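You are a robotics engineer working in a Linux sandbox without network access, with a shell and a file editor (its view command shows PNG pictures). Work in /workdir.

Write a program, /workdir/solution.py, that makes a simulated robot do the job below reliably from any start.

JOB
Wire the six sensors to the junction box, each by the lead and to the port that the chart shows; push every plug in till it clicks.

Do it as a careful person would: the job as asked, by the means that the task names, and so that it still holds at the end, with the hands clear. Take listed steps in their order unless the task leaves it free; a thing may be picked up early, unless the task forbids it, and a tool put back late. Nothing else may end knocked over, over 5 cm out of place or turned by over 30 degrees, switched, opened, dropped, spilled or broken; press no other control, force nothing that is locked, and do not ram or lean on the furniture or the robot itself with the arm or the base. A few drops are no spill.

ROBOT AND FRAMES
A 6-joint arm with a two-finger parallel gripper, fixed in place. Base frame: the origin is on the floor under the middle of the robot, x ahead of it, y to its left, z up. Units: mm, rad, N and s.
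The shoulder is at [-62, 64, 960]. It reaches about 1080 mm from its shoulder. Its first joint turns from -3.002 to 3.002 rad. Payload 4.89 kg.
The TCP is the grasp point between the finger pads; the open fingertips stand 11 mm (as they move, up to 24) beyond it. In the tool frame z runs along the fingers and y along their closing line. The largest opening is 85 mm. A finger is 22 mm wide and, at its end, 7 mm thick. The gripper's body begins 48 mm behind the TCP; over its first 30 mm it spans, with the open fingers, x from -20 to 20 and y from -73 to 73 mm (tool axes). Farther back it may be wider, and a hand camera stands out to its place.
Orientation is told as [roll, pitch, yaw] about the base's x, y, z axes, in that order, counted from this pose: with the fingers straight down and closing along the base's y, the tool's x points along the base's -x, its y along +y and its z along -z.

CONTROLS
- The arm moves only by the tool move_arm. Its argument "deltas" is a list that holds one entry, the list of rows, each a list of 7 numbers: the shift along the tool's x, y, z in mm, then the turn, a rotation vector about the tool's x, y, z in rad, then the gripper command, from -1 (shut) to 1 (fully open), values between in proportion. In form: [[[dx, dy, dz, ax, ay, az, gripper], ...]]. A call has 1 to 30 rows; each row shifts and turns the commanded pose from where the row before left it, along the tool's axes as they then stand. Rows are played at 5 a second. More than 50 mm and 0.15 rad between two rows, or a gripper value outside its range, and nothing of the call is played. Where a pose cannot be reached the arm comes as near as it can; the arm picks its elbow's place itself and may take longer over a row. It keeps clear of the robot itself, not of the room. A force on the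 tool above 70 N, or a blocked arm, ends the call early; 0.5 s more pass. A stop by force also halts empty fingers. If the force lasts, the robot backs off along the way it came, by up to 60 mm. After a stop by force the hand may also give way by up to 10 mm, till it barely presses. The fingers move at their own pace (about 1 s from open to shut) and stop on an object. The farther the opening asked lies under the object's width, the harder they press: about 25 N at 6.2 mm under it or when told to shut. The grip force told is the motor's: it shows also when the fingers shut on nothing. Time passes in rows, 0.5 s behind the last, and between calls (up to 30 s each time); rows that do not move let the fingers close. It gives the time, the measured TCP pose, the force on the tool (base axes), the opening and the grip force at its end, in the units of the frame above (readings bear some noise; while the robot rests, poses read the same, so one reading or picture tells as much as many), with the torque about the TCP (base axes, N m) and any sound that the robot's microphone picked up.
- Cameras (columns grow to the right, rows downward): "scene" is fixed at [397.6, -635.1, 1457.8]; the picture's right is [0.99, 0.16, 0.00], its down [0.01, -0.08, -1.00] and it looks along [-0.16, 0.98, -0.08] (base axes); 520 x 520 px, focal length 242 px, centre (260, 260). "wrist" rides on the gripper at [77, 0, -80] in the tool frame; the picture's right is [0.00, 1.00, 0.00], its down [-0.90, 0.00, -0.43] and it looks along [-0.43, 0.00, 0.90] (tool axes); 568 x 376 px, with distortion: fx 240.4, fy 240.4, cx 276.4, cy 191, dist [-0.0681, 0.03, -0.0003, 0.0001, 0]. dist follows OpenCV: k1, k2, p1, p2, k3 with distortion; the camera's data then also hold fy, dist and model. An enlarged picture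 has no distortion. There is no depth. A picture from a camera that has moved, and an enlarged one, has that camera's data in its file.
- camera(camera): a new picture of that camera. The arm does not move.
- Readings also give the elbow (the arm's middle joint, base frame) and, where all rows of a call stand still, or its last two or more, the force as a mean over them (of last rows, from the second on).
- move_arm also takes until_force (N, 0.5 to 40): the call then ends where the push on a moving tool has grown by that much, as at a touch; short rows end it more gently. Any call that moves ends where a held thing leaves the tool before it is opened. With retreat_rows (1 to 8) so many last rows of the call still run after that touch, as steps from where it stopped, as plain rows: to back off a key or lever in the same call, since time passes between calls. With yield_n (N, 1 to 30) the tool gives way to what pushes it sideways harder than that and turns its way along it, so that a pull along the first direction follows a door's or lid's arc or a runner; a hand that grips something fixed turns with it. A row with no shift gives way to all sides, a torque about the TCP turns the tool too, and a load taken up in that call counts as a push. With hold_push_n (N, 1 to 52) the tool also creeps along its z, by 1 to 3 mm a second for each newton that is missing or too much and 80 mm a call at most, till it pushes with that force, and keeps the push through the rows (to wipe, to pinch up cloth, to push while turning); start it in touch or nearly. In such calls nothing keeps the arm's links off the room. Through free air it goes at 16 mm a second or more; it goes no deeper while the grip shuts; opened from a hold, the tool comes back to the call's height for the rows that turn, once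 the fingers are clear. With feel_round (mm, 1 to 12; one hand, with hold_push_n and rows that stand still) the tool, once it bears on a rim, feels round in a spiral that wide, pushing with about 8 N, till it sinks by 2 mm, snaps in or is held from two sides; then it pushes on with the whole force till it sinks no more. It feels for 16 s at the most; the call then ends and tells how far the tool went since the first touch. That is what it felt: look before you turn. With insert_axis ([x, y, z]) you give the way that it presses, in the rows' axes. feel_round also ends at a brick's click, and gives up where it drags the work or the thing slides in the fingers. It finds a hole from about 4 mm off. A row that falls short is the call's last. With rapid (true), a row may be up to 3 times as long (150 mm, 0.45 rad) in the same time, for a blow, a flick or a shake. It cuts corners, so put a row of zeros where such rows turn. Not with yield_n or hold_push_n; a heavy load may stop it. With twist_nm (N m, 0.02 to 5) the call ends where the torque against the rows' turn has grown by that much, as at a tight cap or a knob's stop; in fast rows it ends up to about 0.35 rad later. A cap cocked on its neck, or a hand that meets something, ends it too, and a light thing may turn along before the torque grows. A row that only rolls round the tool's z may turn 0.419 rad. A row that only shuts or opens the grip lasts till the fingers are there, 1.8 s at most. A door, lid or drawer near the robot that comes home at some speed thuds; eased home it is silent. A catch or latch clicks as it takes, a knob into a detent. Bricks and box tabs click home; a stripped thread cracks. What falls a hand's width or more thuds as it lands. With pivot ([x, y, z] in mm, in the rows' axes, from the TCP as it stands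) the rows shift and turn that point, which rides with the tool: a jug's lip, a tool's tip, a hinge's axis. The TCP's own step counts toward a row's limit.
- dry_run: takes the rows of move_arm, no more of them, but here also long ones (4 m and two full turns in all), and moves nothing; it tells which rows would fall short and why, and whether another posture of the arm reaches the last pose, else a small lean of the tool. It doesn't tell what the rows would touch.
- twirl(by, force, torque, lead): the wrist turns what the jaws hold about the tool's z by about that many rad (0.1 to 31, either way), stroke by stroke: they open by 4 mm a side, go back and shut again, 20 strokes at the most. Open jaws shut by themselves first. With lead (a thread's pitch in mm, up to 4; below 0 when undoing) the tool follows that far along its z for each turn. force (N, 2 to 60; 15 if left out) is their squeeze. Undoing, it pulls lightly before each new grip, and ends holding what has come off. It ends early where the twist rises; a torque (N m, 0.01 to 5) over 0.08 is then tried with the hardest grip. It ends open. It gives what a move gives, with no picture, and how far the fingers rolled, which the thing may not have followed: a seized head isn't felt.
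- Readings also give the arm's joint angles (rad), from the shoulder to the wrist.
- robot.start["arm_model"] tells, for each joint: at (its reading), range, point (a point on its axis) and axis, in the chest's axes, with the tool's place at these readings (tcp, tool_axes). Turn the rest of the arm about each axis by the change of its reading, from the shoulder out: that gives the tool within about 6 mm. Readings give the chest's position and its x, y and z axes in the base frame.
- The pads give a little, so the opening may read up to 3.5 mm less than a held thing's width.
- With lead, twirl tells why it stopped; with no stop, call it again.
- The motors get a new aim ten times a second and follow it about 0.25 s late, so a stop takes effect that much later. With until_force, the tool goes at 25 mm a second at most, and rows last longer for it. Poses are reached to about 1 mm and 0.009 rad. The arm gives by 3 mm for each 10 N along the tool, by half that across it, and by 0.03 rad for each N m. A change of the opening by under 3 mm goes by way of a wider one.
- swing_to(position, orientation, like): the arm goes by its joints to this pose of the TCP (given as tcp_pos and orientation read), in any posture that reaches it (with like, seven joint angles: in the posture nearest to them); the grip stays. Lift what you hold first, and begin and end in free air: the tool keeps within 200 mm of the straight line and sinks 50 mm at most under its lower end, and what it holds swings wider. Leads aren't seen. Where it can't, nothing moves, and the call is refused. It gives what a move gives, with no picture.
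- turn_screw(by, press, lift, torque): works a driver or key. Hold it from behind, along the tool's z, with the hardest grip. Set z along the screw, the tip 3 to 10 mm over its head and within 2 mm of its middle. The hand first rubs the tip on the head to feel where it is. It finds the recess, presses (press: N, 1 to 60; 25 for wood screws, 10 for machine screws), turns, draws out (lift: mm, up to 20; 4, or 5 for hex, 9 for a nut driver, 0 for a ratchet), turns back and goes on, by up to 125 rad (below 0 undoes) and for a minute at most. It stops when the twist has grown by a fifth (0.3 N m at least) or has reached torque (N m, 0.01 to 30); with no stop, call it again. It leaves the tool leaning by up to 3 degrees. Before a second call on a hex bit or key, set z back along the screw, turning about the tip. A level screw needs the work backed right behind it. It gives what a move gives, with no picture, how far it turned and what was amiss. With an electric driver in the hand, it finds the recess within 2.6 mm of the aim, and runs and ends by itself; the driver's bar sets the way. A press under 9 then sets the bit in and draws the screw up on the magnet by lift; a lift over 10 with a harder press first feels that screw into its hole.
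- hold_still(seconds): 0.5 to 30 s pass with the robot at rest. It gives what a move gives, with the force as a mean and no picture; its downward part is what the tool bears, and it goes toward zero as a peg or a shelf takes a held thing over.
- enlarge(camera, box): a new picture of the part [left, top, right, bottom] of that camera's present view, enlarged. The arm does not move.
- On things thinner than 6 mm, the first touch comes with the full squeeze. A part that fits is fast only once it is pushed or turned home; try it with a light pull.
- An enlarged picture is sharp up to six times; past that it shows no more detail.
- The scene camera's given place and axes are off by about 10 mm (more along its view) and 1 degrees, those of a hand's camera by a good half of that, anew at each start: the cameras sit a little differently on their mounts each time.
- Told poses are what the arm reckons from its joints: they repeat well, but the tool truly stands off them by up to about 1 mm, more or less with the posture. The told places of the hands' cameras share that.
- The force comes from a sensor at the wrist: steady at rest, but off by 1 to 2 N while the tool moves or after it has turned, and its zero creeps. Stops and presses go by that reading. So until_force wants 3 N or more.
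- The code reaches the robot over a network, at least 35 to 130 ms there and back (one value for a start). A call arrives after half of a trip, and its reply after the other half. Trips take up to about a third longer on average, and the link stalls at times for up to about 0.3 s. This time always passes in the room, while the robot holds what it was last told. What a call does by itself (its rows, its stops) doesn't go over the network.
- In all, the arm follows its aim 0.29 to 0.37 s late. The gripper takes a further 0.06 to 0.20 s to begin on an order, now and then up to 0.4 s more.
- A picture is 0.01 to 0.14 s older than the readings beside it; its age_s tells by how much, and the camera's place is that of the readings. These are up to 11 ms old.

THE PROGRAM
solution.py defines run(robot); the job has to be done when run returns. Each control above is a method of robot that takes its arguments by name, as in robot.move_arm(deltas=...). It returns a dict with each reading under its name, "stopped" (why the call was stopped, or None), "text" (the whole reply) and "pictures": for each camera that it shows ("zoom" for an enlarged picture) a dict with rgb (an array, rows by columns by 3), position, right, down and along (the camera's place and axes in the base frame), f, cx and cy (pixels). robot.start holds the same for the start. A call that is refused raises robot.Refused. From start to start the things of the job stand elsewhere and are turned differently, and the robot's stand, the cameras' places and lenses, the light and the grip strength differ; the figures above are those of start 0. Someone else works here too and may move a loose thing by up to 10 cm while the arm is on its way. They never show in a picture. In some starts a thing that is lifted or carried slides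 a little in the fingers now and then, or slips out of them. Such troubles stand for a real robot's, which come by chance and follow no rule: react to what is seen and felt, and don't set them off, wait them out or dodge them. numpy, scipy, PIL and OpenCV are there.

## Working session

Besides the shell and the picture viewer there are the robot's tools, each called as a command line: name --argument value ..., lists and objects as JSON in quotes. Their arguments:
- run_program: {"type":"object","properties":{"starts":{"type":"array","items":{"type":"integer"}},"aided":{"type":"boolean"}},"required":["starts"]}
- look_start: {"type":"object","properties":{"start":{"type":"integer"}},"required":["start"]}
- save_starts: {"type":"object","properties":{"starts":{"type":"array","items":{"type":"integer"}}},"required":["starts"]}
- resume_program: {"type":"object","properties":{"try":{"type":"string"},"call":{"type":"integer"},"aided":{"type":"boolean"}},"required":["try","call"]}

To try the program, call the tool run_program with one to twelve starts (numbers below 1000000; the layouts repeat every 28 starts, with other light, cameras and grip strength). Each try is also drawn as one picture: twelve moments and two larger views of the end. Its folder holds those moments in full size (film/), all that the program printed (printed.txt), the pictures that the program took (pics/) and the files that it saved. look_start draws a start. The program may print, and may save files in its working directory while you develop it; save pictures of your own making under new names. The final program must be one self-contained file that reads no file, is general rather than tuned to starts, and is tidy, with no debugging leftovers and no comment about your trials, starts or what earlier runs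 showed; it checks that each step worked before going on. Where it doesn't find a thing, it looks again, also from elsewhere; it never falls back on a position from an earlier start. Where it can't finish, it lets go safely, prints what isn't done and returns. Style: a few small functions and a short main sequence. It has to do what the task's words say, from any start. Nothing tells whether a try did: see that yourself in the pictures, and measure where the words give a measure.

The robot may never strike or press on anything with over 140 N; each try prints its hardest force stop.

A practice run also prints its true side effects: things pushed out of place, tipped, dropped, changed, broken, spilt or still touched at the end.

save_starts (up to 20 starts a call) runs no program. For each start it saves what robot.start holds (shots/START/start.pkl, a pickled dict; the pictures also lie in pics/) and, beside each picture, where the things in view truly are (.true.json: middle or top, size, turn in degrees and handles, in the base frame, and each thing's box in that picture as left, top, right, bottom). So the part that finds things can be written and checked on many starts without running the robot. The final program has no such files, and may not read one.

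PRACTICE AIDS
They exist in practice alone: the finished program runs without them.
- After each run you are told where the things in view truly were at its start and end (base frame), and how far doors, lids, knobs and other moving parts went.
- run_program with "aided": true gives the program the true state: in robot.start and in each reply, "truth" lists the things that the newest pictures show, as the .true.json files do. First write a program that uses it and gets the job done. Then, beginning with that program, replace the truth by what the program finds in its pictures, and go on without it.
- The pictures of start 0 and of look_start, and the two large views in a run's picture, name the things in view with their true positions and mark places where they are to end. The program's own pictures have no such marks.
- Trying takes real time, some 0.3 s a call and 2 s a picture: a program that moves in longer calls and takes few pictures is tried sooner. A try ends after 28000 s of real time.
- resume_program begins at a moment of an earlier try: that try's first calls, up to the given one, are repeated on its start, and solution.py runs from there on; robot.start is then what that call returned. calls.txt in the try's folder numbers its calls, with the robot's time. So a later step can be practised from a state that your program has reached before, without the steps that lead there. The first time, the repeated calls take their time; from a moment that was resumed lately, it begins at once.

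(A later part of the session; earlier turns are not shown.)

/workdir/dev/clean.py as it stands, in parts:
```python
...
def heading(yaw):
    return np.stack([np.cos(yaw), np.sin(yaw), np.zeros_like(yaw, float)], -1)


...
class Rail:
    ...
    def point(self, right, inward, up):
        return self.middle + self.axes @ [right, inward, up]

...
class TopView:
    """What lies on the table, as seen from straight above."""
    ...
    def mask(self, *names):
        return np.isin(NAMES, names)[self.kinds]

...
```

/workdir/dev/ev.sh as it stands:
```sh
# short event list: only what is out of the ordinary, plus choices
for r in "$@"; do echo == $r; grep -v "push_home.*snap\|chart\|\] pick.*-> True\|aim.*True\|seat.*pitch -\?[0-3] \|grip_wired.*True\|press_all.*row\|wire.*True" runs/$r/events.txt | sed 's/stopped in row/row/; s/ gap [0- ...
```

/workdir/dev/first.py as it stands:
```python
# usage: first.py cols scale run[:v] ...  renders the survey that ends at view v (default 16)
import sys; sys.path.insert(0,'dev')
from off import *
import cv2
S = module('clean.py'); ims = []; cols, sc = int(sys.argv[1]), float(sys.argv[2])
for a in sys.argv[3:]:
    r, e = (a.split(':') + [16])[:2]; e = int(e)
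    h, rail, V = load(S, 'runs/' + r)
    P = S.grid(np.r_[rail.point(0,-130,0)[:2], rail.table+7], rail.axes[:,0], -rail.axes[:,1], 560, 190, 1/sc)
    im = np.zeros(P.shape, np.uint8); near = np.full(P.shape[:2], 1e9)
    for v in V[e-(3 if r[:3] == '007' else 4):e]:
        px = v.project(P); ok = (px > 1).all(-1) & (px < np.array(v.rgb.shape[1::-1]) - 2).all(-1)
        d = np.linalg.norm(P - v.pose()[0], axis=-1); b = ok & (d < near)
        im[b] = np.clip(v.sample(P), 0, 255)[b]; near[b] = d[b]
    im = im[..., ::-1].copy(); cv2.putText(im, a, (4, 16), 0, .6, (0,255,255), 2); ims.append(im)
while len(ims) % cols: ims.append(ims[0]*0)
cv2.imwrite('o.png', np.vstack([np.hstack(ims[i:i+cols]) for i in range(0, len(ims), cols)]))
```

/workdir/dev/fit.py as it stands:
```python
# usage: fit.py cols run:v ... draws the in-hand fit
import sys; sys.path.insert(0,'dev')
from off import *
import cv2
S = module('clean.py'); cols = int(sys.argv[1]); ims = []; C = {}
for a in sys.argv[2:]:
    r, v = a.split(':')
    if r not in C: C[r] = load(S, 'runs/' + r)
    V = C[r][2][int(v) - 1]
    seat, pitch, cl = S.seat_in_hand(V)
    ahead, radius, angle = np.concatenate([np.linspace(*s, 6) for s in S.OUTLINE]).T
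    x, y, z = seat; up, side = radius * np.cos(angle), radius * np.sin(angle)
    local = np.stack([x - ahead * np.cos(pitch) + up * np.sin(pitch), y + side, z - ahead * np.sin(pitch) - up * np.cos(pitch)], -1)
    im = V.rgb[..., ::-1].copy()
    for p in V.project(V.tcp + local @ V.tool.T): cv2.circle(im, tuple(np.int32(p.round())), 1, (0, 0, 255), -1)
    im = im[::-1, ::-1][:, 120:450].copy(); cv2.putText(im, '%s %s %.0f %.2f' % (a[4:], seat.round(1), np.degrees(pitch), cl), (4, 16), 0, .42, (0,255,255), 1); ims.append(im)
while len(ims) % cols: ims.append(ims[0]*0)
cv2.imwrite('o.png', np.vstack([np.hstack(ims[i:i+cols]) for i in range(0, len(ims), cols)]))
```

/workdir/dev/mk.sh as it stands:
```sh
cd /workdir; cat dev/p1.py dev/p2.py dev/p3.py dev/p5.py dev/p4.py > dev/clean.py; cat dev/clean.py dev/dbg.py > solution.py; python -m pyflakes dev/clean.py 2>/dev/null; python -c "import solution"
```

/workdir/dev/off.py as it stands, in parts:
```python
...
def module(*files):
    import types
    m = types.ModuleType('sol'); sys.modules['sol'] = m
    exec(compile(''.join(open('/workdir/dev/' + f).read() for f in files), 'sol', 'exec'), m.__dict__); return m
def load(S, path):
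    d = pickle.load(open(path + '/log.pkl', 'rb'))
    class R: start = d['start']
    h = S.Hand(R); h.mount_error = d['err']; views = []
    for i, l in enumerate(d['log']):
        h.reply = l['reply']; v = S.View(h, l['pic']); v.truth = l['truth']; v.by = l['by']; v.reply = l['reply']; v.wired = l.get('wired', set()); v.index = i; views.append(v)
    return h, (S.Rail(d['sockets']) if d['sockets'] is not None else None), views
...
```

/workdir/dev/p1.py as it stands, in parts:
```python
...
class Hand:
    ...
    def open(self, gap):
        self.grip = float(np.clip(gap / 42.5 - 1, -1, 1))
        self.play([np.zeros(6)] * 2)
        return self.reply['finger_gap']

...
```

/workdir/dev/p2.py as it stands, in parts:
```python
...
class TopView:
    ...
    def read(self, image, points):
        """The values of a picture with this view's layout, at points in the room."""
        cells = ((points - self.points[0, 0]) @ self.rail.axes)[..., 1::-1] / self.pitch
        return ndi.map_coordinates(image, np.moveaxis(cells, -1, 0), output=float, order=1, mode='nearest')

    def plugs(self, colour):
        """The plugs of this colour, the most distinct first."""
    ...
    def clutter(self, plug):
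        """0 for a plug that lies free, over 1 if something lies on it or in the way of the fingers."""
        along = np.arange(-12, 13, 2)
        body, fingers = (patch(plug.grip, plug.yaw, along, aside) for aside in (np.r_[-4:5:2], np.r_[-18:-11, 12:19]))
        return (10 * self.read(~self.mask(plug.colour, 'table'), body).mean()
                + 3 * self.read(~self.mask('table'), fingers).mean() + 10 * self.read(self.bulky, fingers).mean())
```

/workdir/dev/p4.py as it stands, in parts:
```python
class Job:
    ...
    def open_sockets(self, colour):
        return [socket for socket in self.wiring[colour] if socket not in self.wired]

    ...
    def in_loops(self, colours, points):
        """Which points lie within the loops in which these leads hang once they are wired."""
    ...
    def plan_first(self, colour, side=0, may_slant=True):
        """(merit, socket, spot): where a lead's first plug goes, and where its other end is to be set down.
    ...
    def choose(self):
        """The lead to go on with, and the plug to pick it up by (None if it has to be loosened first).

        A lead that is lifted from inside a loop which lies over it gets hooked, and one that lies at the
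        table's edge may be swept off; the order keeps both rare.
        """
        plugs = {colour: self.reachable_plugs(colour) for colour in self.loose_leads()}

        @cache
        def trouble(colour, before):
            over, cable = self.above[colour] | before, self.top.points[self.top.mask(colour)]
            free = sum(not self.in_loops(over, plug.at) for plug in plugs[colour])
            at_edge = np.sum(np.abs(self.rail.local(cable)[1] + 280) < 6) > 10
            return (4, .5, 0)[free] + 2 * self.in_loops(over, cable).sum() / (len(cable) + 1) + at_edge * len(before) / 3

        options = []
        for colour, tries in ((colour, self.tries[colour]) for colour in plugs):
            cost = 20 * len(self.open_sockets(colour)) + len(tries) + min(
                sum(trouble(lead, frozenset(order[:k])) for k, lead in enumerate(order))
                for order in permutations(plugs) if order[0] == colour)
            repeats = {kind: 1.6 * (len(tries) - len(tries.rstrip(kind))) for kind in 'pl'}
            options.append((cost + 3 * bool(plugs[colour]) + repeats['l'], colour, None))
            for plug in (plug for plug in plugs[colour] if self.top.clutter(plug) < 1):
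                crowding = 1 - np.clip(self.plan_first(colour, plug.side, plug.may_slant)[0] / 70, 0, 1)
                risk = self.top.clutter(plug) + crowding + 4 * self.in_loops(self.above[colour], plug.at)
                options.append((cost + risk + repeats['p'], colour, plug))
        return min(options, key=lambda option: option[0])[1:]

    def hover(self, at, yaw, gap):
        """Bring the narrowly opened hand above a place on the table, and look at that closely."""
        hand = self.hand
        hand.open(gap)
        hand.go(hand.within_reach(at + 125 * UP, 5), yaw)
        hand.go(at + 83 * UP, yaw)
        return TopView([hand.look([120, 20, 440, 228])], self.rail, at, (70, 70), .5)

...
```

View /workdir/o.png

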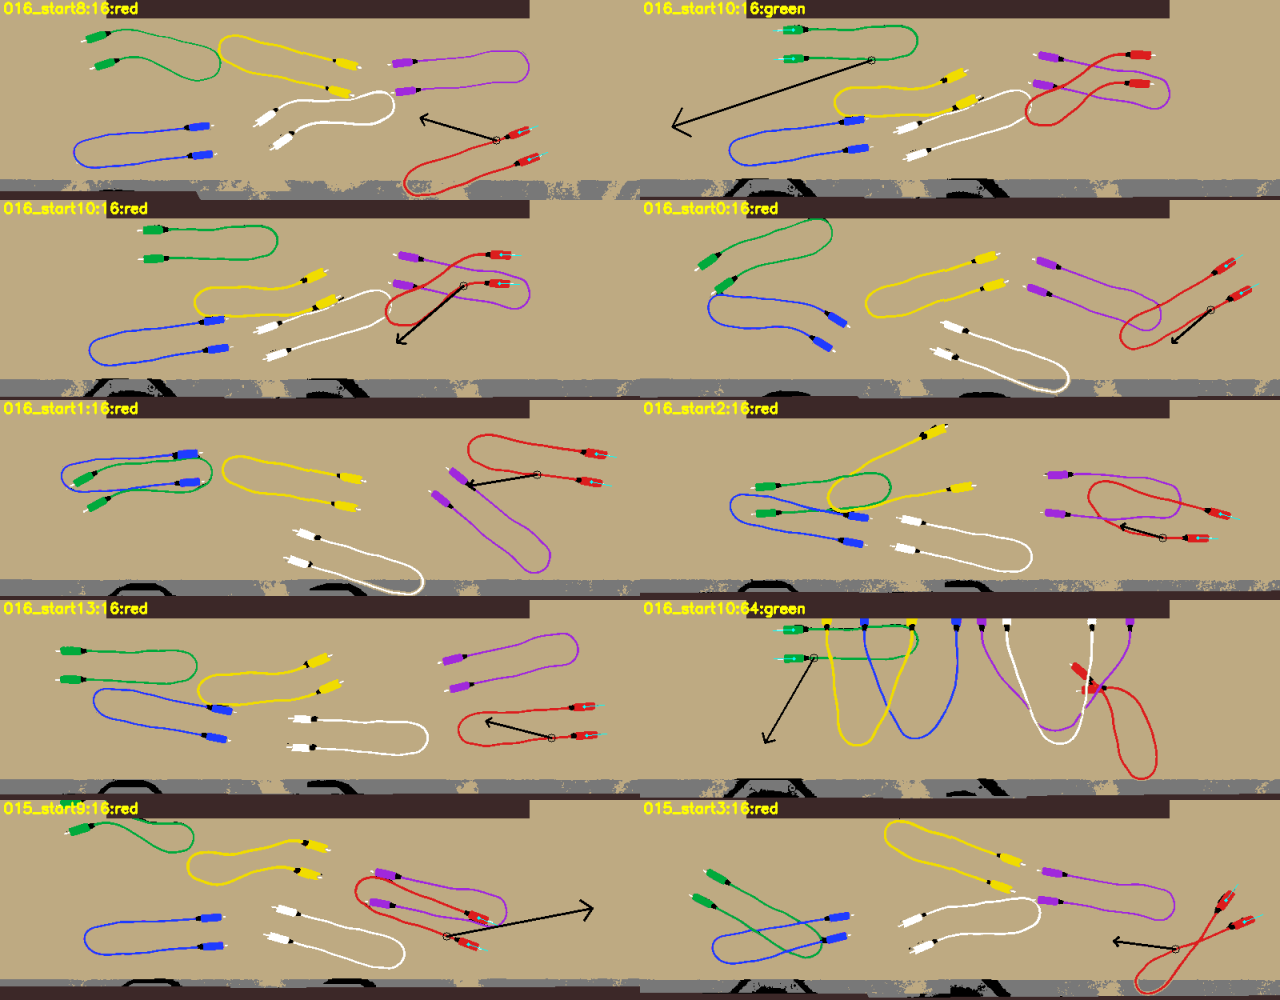

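```bash
cd /workdir && python - <<'E'
def sub(f, a, b):
    s = open(f).read(); assert s.count(a) == 1, (f, a, s.count(a)); open(f, 'w').write(s.replace(a, b))
f = 'dev/p4.py'
s = open(f).read()
a = s.index("        options = []\n        for colour, tries in"); b = s.index("    def hover(")
s = s[:a] + '''        ahead = {colour: min(sum(trouble(lead, frozenset(order[:k])) for k, lead in enumerate(order))
                             for order in permutations(plugs) if order[0] == colour) for colour in plugs}
        options = []
        for colour, tries in ((colour, self.tries[colour]) for colour in plugs):
            cost = 20 * len(self.open_sockets(colour)) + len(tries)
            repeats = {kind: 1.6 * (len(tries) - len(tries.rstrip(kind))) for kind in 'pl'}
            loosening = ahead[colour] + 3 if plugs[colour] else min(ahead.values())
            options.append((cost + loosening + repeats['l'], colour, None))
            for plug in (plug for plug in plugs[colour] if self.top.clutter(plug) < 1):
                crowding = 1 - np.clip(self.plan_first(colour, plug.side, plug.may_slant)[0] / 70, 0, 1)
                risk = self.top.clutter(plug) + crowding + 4 * self.in_loops(self.above[colour], plug.at)
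                options.append((cost + ahead[colour] + risk + repeats['p'], colour, plug))
        return min(options, key=lambda option: option[0])[1:]

''' + s[b:]
open(f, 'w').write(s)
E
sh dev/mk.sh; python dev/c5.py 016_start{8,10,0} 2>&1 | grep -v clutter | awk '/start/{printf "\n%s:",$1; next} {printf " %s%s%s", $1, ($2=="None"?"(DRAG)":""), (/BURIED/?"(BURIED)":"")}'
```

```text
016_start8: red(DRAG) purple white blue yellow green
016_start10: green(DRAG) blue red white yellow(DRAG) purple(DRAG)
016_start0: red(DRAG) purple white yellow blue green
```

run_program --starts '[8,10,11,31,29,41]'

```text
start 8: the program ran to its end; ended at 1107 s after 433 calls; force stops 0; side effects: none; picture: runs/017_start8/film.png
truly, at the start (base frame, mm): red sensor lead middle [709.0, 464.0, 741.0]; red sensor plug middle [839.0, 483.0, 747.0], turned -69.0 degrees; red sensor plug middle [822.0, 530.0, 747.0], turned -70.0 degrees; yellow sensor lead middle [390.0, 659.0, 743.0]; yellow sensor plug middle [509.0, 601.0, 747.0], turned 77.0 degrees; yellow sensor plug middle [522.0, 650.0, 747.0], turned -105.0 degrees; blue sensor lead middle [137.0, 501.0, 743.0]; blue sensor plug middle [268.0, 491.0, 747.0], turned 97.0 degrees; blue sensor plug middle [262.0, 541.0, 747.0], turned 98.0 degrees; green sensor lead middle [213.0, 669.0, 743.0]; green sensor plug middle [97.0, 650.0, 747.0], turned -72.0 degrees; green sensor plug middle [82.0, 697.0, 747.0], turned -72.0 degrees; white sensor lead middle [512.0, 571.0, 743.0]; white sensor plug middle [406.0, 515.0, 747.0], turned -55.0 degrees; white sensor plug middle [378.0, 556.0, 747.0], turned -55.0 degrees; purple sensor lead middle [749.0, 641.0, 743.0]
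truly, at the end (base frame, mm): red sensor lead middle [312.0, 613.0, 760.0]; red sensor plug middle [450.0, 716.0, 785.0], turned 14.0 degrees; red sensor plug middle [175.0, 716.0, 785.0], turned 1.0 degrees; yellow sensor lead middle [311.0, 593.0, 761.0]; yellow sensor plug middle [370.0, 716.0, 785.0], turned 32.0 degrees; yellow sensor plug middle [235.0, 716.0, 785.0], turned 177.0 degrees; blue sensor lead middle [394.0, 598.0, 760.0]; blue sensor plug middle [490.0, 716.0, 785.0], turned 15.0 degrees; blue sensor plug middle [295.0, 716.0, 785.0], turned 177.0 degrees; green sensor lead middle [524.0, 603.0, 764.0]; green sensor plug middle [410.0, 716.0, 785.0], turned -2.0 degrees; green sensor plug middle [645.0, 716.0, 785.0], turned -4.0 degrees; white sensor lead middle [651.0, 606.0, 767.0]; white sensor plug middle [705.0, 716.0, 785.0], turned -12.0 degrees; white sensor plug middle [570.0, 716.0, 785.0], turned 177.0 degrees; purple sensor lead middle [651.0, 627.0, 760.0]
wired 12 steps 13 drag 1 fail 0 unplug 0 feel 0 pops 0 thuds 0

start 10: the program ran to its end; ended at 1342 s after 734 calls; force stops 0; side effects: sw green lead a on the floor; sw green lead b on the floor; picture: runs/017_start10/film.png
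truly, at the start (base frame, mm): red sensor lead middle [622.0, 500.0, 747.0]; red sensor plug middle [737.0, 516.0, 747.0], turned 88.0 degrees; red sensor plug middle [739.0, 565.0, 747.0], turned 96.0 degrees; yellow sensor lead middle [301.0, 484.0, 743.0]; yellow sensor plug middle [436.0, 484.0, 747.0], turned -66.0 degrees; yellow sensor plug middle [415.0, 530.0, 747.0], turned -66.0 degrees; blue sensor lead middle [114.0, 407.0, 743.0]; blue sensor plug middle [245.0, 402.0, 747.0], turned 99.0 degrees; blue sensor plug middle [238.0, 451.0, 747.0], turned -82.0 degrees; green sensor lead middle [260.0, 588.0, 743.0]; green sensor plug middle [132.0, 559.0, 747.0], turned -89.0 degrees; green sensor plug middle [131.0, 609.0, 747.0], turned -89.0 degrees; white sensor lead middle [461.0, 457.0, 743.0]; white sensor plug middle [347.0, 392.0, 747.0], turned -72.0 degrees; white sensor plug middle [331.0, 439.0, 747.0], turned -71.0 degrees; purple sensor lead middle [701.0, 513.0, 743.0]
truly, at the end (base frame, mm): red sensor lead middle [272.0, 513.0, 769.0]; red sensor plug middle [400.0, 616.0, 785.0], turned 163.0 degrees; red sensor plug middle [125.0, 616.0, 785.0], turned 179.0 degrees; yellow sensor lead middle [244.0, 493.0, 761.0]; yellow sensor plug middle [320.0, 616.0, 785.0], turned 43.0 degrees; yellow sensor plug middle [185.0, 616.0, 785.0], turned 176.0 degrees; blue sensor lead middle [339.0, 498.0, 760.0]; blue sensor plug middle [440.0, 616.0, 785.0], turned 153.0 degrees; blue sensor plug middle [245.0, 616.0, 785.0], turned 29.0 degrees; white sensor lead middle [591.0, 494.0, 760.0]; white sensor plug middle [520.0, 616.0, 785.0], turned -1.0 degrees; white sensor plug middle [655.0, 616.0, 785.0], turned -62.0 degrees; purple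 sensor lead middle [597.0, 504.0, 760.0]; purple sensor plug middle [480.0, 616.0, 785.0], turned -169.0 degrees; purple sensor plug middle [715.0, 616.0, 785.0], turned -178.0 degrees
Not done: 2 of the plugs of the green lead could not be put in.
wired 10 steps 22 drag 11 fail 11 unplug 0 feel 0 pops 0 thuds 2

start 11: the program ran to its end; ended at 1129 s after 433 calls; force stops 0; side effects: none; picture: runs/017_start11/film.png
truly, at the start (base frame, mm): red sensor lead middle [703.0, 459.0, 743.0]; red sensor plug middle [836.0, 421.0, 747.0], turned 85.0 degrees; red sensor plug middle [822.0, 467.0, 747.0], turned 20.0 degrees; yellow sensor lead middle [319.0, 519.0, 743.0]; yellow sensor plug middle [449.0, 541.0, 747.0], turned 111.0 degrees; yellow sensor plug middle [432.0, 588.0, 747.0], turned -69.0 degrees; blue sensor lead middle [51.0, 391.0, 743.0]; blue sensor plug middle [183.0, 385.0, 747.0], turned 99.0 degrees; blue sensor plug middle [175.0, 434.0, 747.0], turned 100.0 degrees; green sensor lead middle [177.0, 565.0, 743.0]; green sensor plug middle [46.0, 555.0, 747.0], turned -97.0 degrees; green sensor plug middle [51.0, 605.0, 747.0], turned -97.0 degrees; white sensor lead middle [445.0, 506.0, 745.0]; white sensor plug middle [318.0, 514.0, 747.0], turned -97.0 degrees; white sensor plug middle [325.0, 566.0, 747.0], turned -97.0 degrees; purple sensor lead middle [690.0, 522.0, 744.0]
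truly, at the end (base frame, mm): red sensor lead middle [214.0, 511.0, 763.0]; red sensor plug middle [350.0, 616.0, 785.0], turned 19.0 degrees; red sensor plug middle [75.0, 616.0, 785.0], turned 171.0 degrees; yellow sensor lead middle [207.0, 494.0, 758.0]; yellow sensor plug middle [270.0, 616.0, 785.0], turned 2.0 degrees; yellow sensor plug middle [135.0, 616.0, 785.0], turned 180.0 degrees; blue sensor lead middle [290.0, 515.0, 764.0]; blue sensor plug middle [195.0, 616.0, 785.0], turned 170.0 degrees; blue sensor plug middle [390.0, 616.0, 785.0], turned 1.0 degrees; green sensor lead middle [425.0, 505.0, 760.0]; green sensor plug middle [310.0, 616.0, 785.0], turned -104.0 degrees; green sensor plug middle [545.0, 616.0, 785.0], turned -179.0 degrees; white sensor lead middle [541.0, 501.0, 773.0]; white sensor plug middle [470.0, 616.0, 785.0], turned -180.0 degrees; purple sensor lead middle [545.0, 504.0, 761.0]; purple sensor plug middle [430.0, 616.0, 785.0], turned -9.0 degrees
wired 12 steps 13 drag 1 fail 0 unplug 0 feel 0 pops 0 thuds 1

start 31: the program ran to its end; ended at 1093 s after 433 calls; force stops 0; side effects: none; picture: runs/017_start31/film.png
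truly, at the start (base frame, mm): red sensor lead middle [807.0, 389.0, 745.0]; red sensor plug middle [919.0, 448.0, 747.0], turned 110.0 degrees; red sensor plug middle [888.0, 486.0, 747.0], turned 144.0 degrees; yellow sensor lead middle [384.0, 579.0, 743.0]; yellow sensor plug middle [496.0, 511.0, 747.0], turned -110.0 degrees; yellow sensor plug middle [513.0, 558.0, 747.0], turned -111.0 degrees; blue sensor lead middle [83.0, 414.0, 744.0]; blue sensor plug middle [207.0, 422.0, 747.0], turned 101.0 degrees; blue sensor plug middle [212.0, 458.0, 747.0], turned 81.0 degrees; green sensor lead middle [98.0, 444.0, 744.0]; green sensor plug middle [-26.0, 486.0, 747.0], turned 36.0 degrees; green sensor plug middle [-2.0, 528.0, 747.0], turned -119.0 degrees; white sensor lead middle [472.0, 458.0, 743.0]; white sensor plug middle [358.0, 406.0, 747.0], turned -67.0 degrees; white sensor plug middle [338.0, 452.0, 747.0], turned -67.0 degrees; purple sensor lead middle [709.0, 491.0, 743.0]
truly, at the end (base frame, mm): red sensor lead middle [263.0, 512.0, 771.0]; red sensor plug middle [125.0, 616.0, 785.0], turned -1.0 degrees; red sensor plug middle [400.0, 616.0, 785.0], turned 10.0 degrees; yellow sensor lead middle [264.0, 494.0, 760.0]; yellow sensor plug middle [320.0, 616.0, 785.0], turned 148.0 degrees; yellow sensor plug middle [185.0, 616.0, 785.0], turned 178.0 degrees; blue sensor lead middle [333.0, 500.0, 759.0]; blue sensor plug middle [440.0, 616.0, 785.0], turned 179.0 degrees; blue sensor plug middle [245.0, 616.0, 785.0], turned 179.0 degrees; green sensor lead middle [480.0, 526.0, 766.0]; green sensor plug middle [360.0, 616.0, 785.0], turned 1.0 degrees; green sensor plug middle [595.0, 616.0, 785.0], turned 173.0 degrees; white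 sensor lead middle [582.0, 494.0, 759.0]; white sensor plug middle [520.0, 616.0, 785.0], turned -1.0 degrees; white sensor plug middle [655.0, 616.0, 785.0], turned -18.0 degrees; purple sensor lead middle [597.0, 504.0, 760.0]
wired 12 steps 13 drag 1 fail 0 unplug 0 feel 0 pops 0 thuds 0

start 29: the program ran to its end; ended at 1113 s after 433 calls; force stops 0; side effects: none; picture: runs/017_start29/film.png
truly, at the start (base frame, mm): red sensor lead middle [724.0, 615.0, 743.0]; red sensor plug middle [847.0, 569.0, 747.0], turned 81.0 degrees; red sensor plug middle [855.0, 618.0, 747.0], turned 81.0 degrees; yellow sensor lead middle [298.0, 576.0, 743.0]; yellow sensor plug middle [420.0, 526.0, 747.0], turned -102.0 degrees; yellow sensor plug middle [429.0, 575.0, 747.0], turned -102.0 degrees; blue sensor lead middle [15.0, 584.0, 743.0]; green sensor lead middle [95.0, 581.0, 743.0]; white sensor lead middle [464.0, 414.0, 742.0]; white sensor plug middle [334.0, 430.0, 747.0], turned 71.0 degrees; white sensor plug middle [350.0, 478.0, 747.0], turned 71.0 degrees; purple sensor lead middle [701.0, 478.0, 743.0]; purple sensor plug middle [585.0, 539.0, 747.0], turned -129.0 degrees; purple sensor plug middle [616.0, 579.0, 747.0], turned -129.0 degrees
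truly, at the end (base frame, mm): red sensor lead middle [216.0, 561.0, 765.0]; red sensor plug middle [350.0, 666.0, 785.0], turned 1.0 degrees; red sensor plug middle [75.0, 666.0, 785.0], turned 179.0 degrees; yellow sensor lead middle [209.0, 544.0, 759.0]; yellow sensor plug middle [270.0, 666.0, 785.0], turned -6.0 degrees; yellow sensor plug middle [135.0, 666.0, 785.0], turned -163.0 degrees; blue sensor lead middle [293.0, 549.0, 759.0]; blue sensor plug middle [390.0, 666.0, 785.0], turned -177.0 degrees; blue sensor plug middle [195.0, 666.0, 785.0], turned 180.0 degrees; green sensor lead middle [423.0, 555.0, 762.0]; green sensor plug middle [310.0, 666.0, 785.0], turned -7.0 degrees; green sensor plug middle [545.0, 666.0, 785.0], turned 178.0 degrees; white sensor lead middle [546.0, 544.0, 760.0]; white sensor plug middle [470.0, 666.0, 785.0], turned 0.0 degrees; white sensor plug middle [605.0, 666.0, 785.0], turned 0.0 degrees; purple sensor lead middle [544.0, 555.0, 760.0]
wired 12 steps 13 drag 1 fail 0 unplug 0 feel 0 pops 0 thuds 0

start 41: the program ran to its end; ended at 1091 s after 433 calls; force stops 0; side effects: none; picture: runs/017_start41/film.png
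truly, at the start (base frame, mm): red sensor lead middle [758.0, 490.0, 743.0]; red sensor plug middle [884.0, 525.0, 747.0], turned 95.0 degrees; yellow sensor lead middle [307.0, 558.0, 743.0]; yellow sensor plug middle [442.0, 560.0, 747.0], turned -67.0 degrees; yellow sensor plug middle [422.0, 606.0, 747.0], turned -67.0 degrees; blue sensor lead middle [120.0, 520.0, 743.0]; blue sensor plug middle [242.0, 471.0, 747.0], turned 79.0 degrees; blue sensor plug middle [251.0, 520.0, 747.0], turned -102.0 degrees; green sensor lead middle [117.0, 596.0, 743.0]; green sensor plug middle [-12.0, 573.0, 747.0], turned -91.0 degrees; green sensor plug middle [-11.0, 623.0, 747.0], turned -91.0 degrees; white sensor lead middle [520.0, 472.0, 743.0]; white sensor plug middle [390.0, 454.0, 747.0], turned -93.0 degrees; white sensor plug middle [392.0, 504.0, 747.0], turned -93.0 degrees; purple sensor lead middle [786.0, 614.0, 743.0]; purple sensor plug middle [667.0, 559.0, 747.0], turned -76.0 degrees
truly, at the end (base frame, mm): red sensor lead middle [268.0, 561.0, 766.0]; red sensor plug middle [400.0, 666.0, 785.0], turned 166.0 degrees; red sensor plug middle [125.0, 666.0, 785.0], turned -178.0 degrees; yellow sensor lead middle [250.0, 544.0, 759.0]; yellow sensor plug middle [320.0, 666.0, 785.0], turned 97.0 degrees; yellow sensor plug middle [185.0, 666.0, 785.0], turned -180.0 degrees; blue sensor lead middle [341.0, 549.0, 758.0]; blue sensor plug middle [440.0, 666.0, 785.0], turned 17.0 degrees; blue sensor plug middle [245.0, 666.0, 785.0], turned 175.0 degrees; green sensor lead middle [478.0, 554.0, 760.0]; green sensor plug middle [360.0, 666.0, 785.0], turned 1.0 degrees; green sensor plug middle [595.0, 666.0, 785.0], turned -22.0 degrees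; white sensor lead middle [588.0, 544.0, 759.0]; white sensor plug middle [520.0, 666.0, 785.0], turned 0.0 degrees; white sensor plug middle [655.0, 666.0, 785.0], turned 3.0 degrees; purple sensor lead middle [595.0, 553.0, 764.0]
wired 12 steps 13 drag 1 fail 0 unplug 0 feel 0 pops 0 thuds 0
```

```bash
cd /workdir; sh dev/ev.sh 017_start10 | head -30; grep -n thud runs/017_start11/events.txt
```

```text
== 017_start10
[v16 t40] green None
[v17 t56] reach_down [-144.3 -75.7 -20.6] F [0. 0.1 0.2] gap 13.6 row 14: F much 
[v17 t79] drag green -> True gap 3.2 Fmax 1.2
[v17 t86] survey [-279.8 -129.5 280.6] F [-0.1 -0.1 1. ] gap 26.5 thud, thud None 
[v29 t101] blue +1[-176. -230.]/-81 s1.16
[v30 t116] plan [-339. -110.]
[v43 t208] blue +0[-306. -98.]/68 s1.16
[v57 t268] yellow +1[ 16. -148.]/-67 s1.16
[v58 t281] reach_down [ 14.3 -148.5 -17.4] F [-0.5 0.2 2. ] gap 20.0 row 12: F much 
[v58 t282] plan [-370. -159.]
[v71 t378] yellow +0[-342. -157.]/71 s1.14
[v85 t437] red +1[ 317. -116.]/-92 s1.19
[v86 t452] plan [-380. -159.]
[v99 t560] red +0[-322. -140.]/53 s1.17
[v113 t615] purple -1[ 149. -120.]/72 s1.21
[v114 t629] plan [ 287. -180.]
[v127 t711] purple +0[ 223. -203.]/-97 s1.19
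[v129 t742] seat [-1.3 0.5 18.2] pitch 11 clear 1.86
[v129 t742] aim 11 -> False gap 14.0 Fmax 1.0
[v129 t755] wire purple 11 None 0.00 -> False gap 14.0 Fmax 0.6
[v141 t775] purple +0[ 296. -104.]/-39 s1.21
[v155 t827] green None
[v155 t827] drag green -> False
[v167 t848] white None
[v168 t861] reach_down [ -8.7 -234.8 -20.9] F [ 0.6 -0.3 0. ] gap 14.4 row 14: F much 
[v168 t874] drag white -> True gap 3.2 Fmax 1.3
[v180 t896] white +1[ -7. -186.]/120 s1.20
[v181 t910] plan [ 67. -200.]
[v194 t992] white +0[ 80. -196.]/62 s1.20
5:[v17 t76]      carry [  79.1 -120.6  441.5] F [-0.6 -0.4 -0.6] gap 14.0 thud None 
```

```bash
cd /workdir && awk '$0 ~ / (5[5-9]|[67][0-9]|8[0-9])\.[0-9]* ?s/' runs/017_start10/calls.txt | head -20; sed -n 28,48p runs/017_start10/calls.txt | cut -c1-150; ls runs/017_start10/film runs/017_start10/pics | head -40; python dev/first.py 1 0.9 017_start10:16 017_start10:21
```

```text
36 55.8 s move_arm
37 57.2 s move_arm
38 60.3 s move_arm
39 76.5 s move_arm
40 79.2 s move_arm
41 80.7 s move_arm
42 82.2 s move_arm
43 85.5 s move_arm
44 85.5 s enlarge
45 85.7 s enlarge
46 89.2 s move_arm
47 89.2 s enlarge
48 89.4 s enlarge
28 40.2 s move_arm
29 40.3 s enlarge
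30 40.4 s enlarge
31 46.3 s move_arm
32 49.6 s move_arm
33 50.9 s move_arm
34 51.0 s enlarge
35 52.4 s move_arm
36 55.8 s move_arm
37 57.2 s move_arm
38 60.3 s move_arm
39 76.5 s move_arm
40 79.2 s move_arm
41 80.7 s move_arm
42 82.2 s move_arm
43 85.5 s move_arm
44 85.5 s enlarge
45 85.7 s enlarge
46 89.2 s move_arm
47 89.2 s enlarge
48 89.4 s enlarge
runs/017_start10/film:
00_0s.png
01_34s.png
02_82s.png
03_136s.png
04_208s.png
05_302s.png
06_430s.png
07_621s.png
08_855s.png
09_1005s.png
10_1174s.png
11_1342s.png

runs/017_start10/pics:
000_scene.json
000_scene.png
000_wrist.json
000_wrist.png
002_wrist.json
002_wrist.png
005_wrist.json
005_wrist.png
007_wrist.json
007_wrist.png
010_wrist.json
010_wrist.png
012_wrist.json
012_wrist.png
015_wrist.json
015_wrist.png
017_wrist.json
017_wrist.png
020_wrist.json
020_wrist.png
022_zoom.json
022_zoom.png
025_zoom.json
025_zoom.png
027_zoom.json
```

View /workdir/o.png

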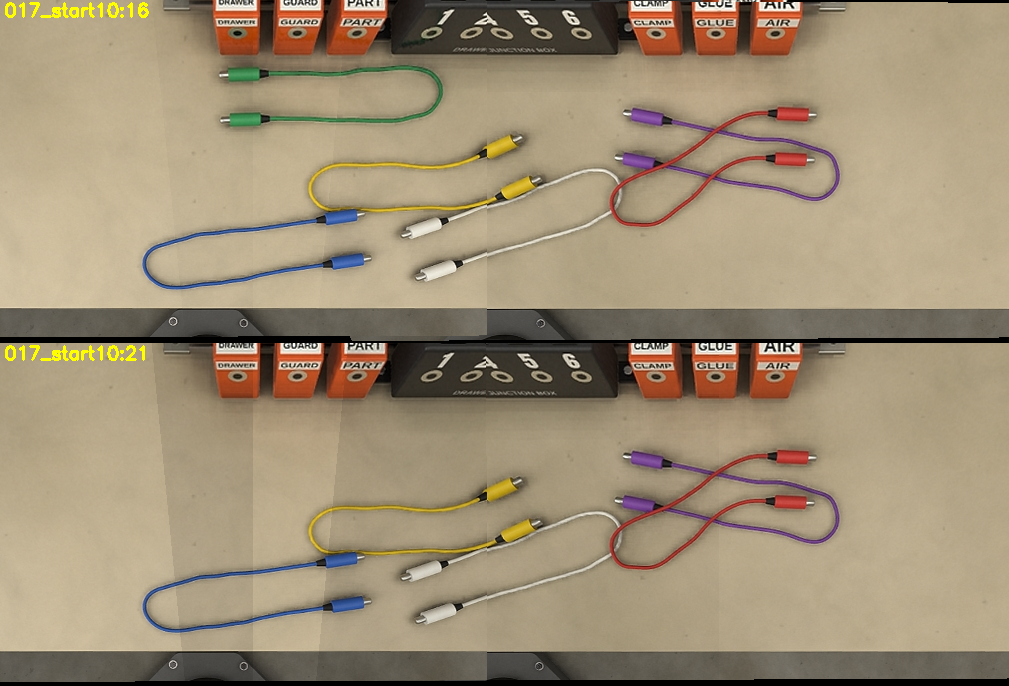

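View /workdir/runs/017_start10/film/02_82s.png

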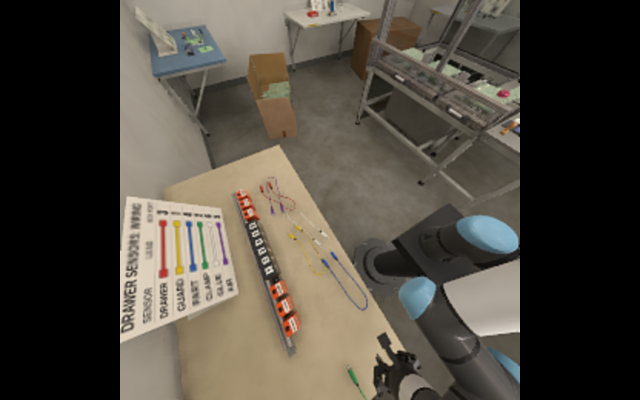

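```bash
cd /workdir && head -12 runs/017_start11/events.txt | cut -c1-160; python dev/first.py 1 0.8 017_start11:16 017_start11:22 017_start11:28 017_start10:167
```

```text
[v12 t34] chart 0.92 {'red': (0, 5), 'yellow': (1, 3), 'blue': (2, 6), 'green': (9, 4), 'white': (10, 8), 'purple': (11, 7)}
[v16 t41] choose  -> yellow +1[ 78. -91.]/-70 s1.00 gap 85.2 Fmax 0.0
[v17 t57] pick +1[ 78. -91.]/-70 s1.00 0.00 -> True gap 14.0 Fmax 0.9
[v17 t57] plan [-459. -143.]
[v17 t76]      carry [  79.1 -120.6  441.5] F [-0.6 -0.4 -0.6] gap 14.0 thud None 
[v18 t132] seat [-2.5  0.6 22. ] pitch 3 clear 1.93
[v18 t136] aim 3 -> True gap 14.0 Fmax 0.9
[v18 t140]      push_home [-99.9 -17.3  22.8] F [  0.1 -19.2   1.9] gap 14.0 snap None 
[v18 t140] wire yellow 3 [-459. -143.] 1.00 -> True gap 14.0 Fmax 19.3
[v22 t150] choose  -> yellow +0[-428. -126.]/73 s1.19 gap 26.8 Fmax 0.0
[v23 t167] pick +0[-428. -126.]/73 s1.19 0.00 -> True gap 14.0 Fmax 0.2
[v24 t186] seat [-2.1  0.6 17.6] pitch -1 clear 2.09
```

View /workdir/o.png

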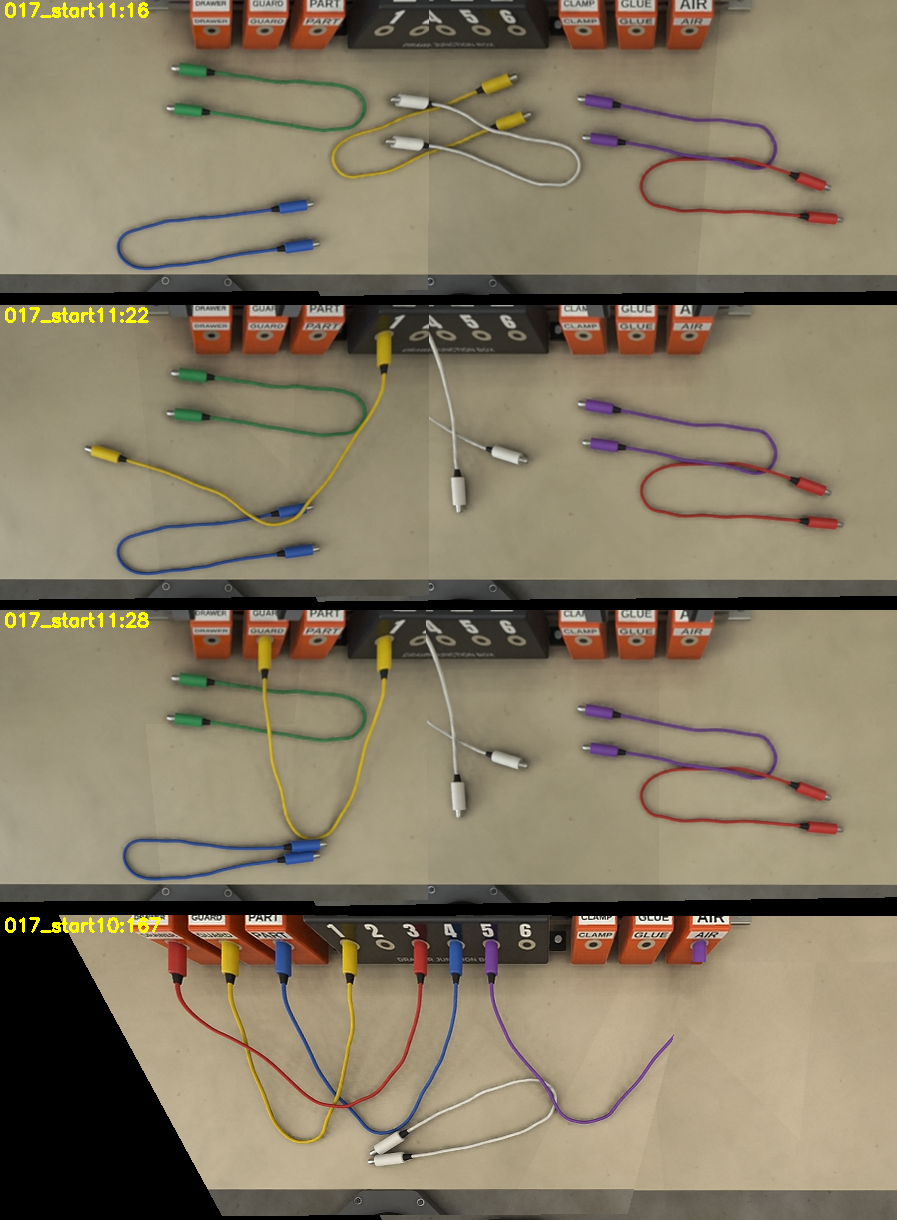

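```bash
cd /workdir && cat > dev/c8.py <<'E'
import sys; sys.path.insert(0,'dev')
from off import *
import cv2
S = module('clean.py'); ims=[]
W = ['red','yellow','blue','green','white','purple']
for r in sys.argv[1:]:
    h, rail, V = load(S, 'runs/'+r)
    T = S.TopView(V[12:16], rail, rail.point(0,-120,0), (640,220), 1.4)
    on = (np.abs(T.right) < 590) & (T.inward > -288)
    cnt = {}
    for c in W:
        own = T.mask(c) & on; between = np.zeros_like(own)
        for rad in (4.5, 7, 10):
            for a in np.arange(0, np.pi, .2):
                st = np.round(rad / 1.4 * S.heading(a)[:2]).astype(int)
                between |= np.roll(own, st, (0,1)) & np.roll(own, -st, (0,1))
        for o in W:
            if o != c: cnt[o, c] = int((between & T.mask(o)).sum())
    print(r, '; '.join('%s over %s %d:%d' % (o, c, n, cnt[c, o]) for (o, c), n in cnt.items() if n > 0 and (n, o) > (cnt[c, o], c)))
E
python dev/c8.py 017_start{8,10,11,31,29,41} 016_start{0,2} 015_start{5,7,9} 013_start4 011_start{6,12};  python dev/first.py 2 0.62 017_start{10,11,31,29} 016_start{0,2} 015_start{5,7,9} 013_start4 011_start{6,12}
```

```text
017_start8 yellow over white 11:0; blue over purple 12:10
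017_start10 purple over blue 8:3; red over white 18:0; yellow over white 6:2; red over purple 38:2
017_start11 red over yellow 1:0; white over yellow 26:0; red over purple 16:0; blue over purple 28:12
017_start31 white over yellow 2:0; purple over blue 15:15; blue over green 32:9
017_start29 red over yellow 3:0; white over yellow 1:0; green over blue 1:1; purple over blue 5:4
017_start41 red over yellow 1:0; white over yellow 2:0; blue over purple 20:15
016_start0 red over yellow 1:0; white over yellow 1:0; purple over blue 29:25; red over purple 17:1
016_start2 purple over red 16:13; red over yellow 1:0; green over yellow 24:19; white over yellow 2:0; purple over blue 7:1; blue over green 6:0
015_start5 white over red 14:0; red over yellow 2:0; blue over purple 21:13
015_start7 white over yellow 13:12; red over purple 26:10; blue over purple 32:22
015_start9 red over yellow 3:0; white over yellow 6:0; blue over purple 12:11
013_start4 white over yellow 19:5; blue over purple 17:7
011_start6 white over red 9:7; red over yellow 3:0; white over yellow 1:0; blue over purple 16:11
011_start12 white over red 7:5; white over yellow 1:0; blue over purple 19:6
```

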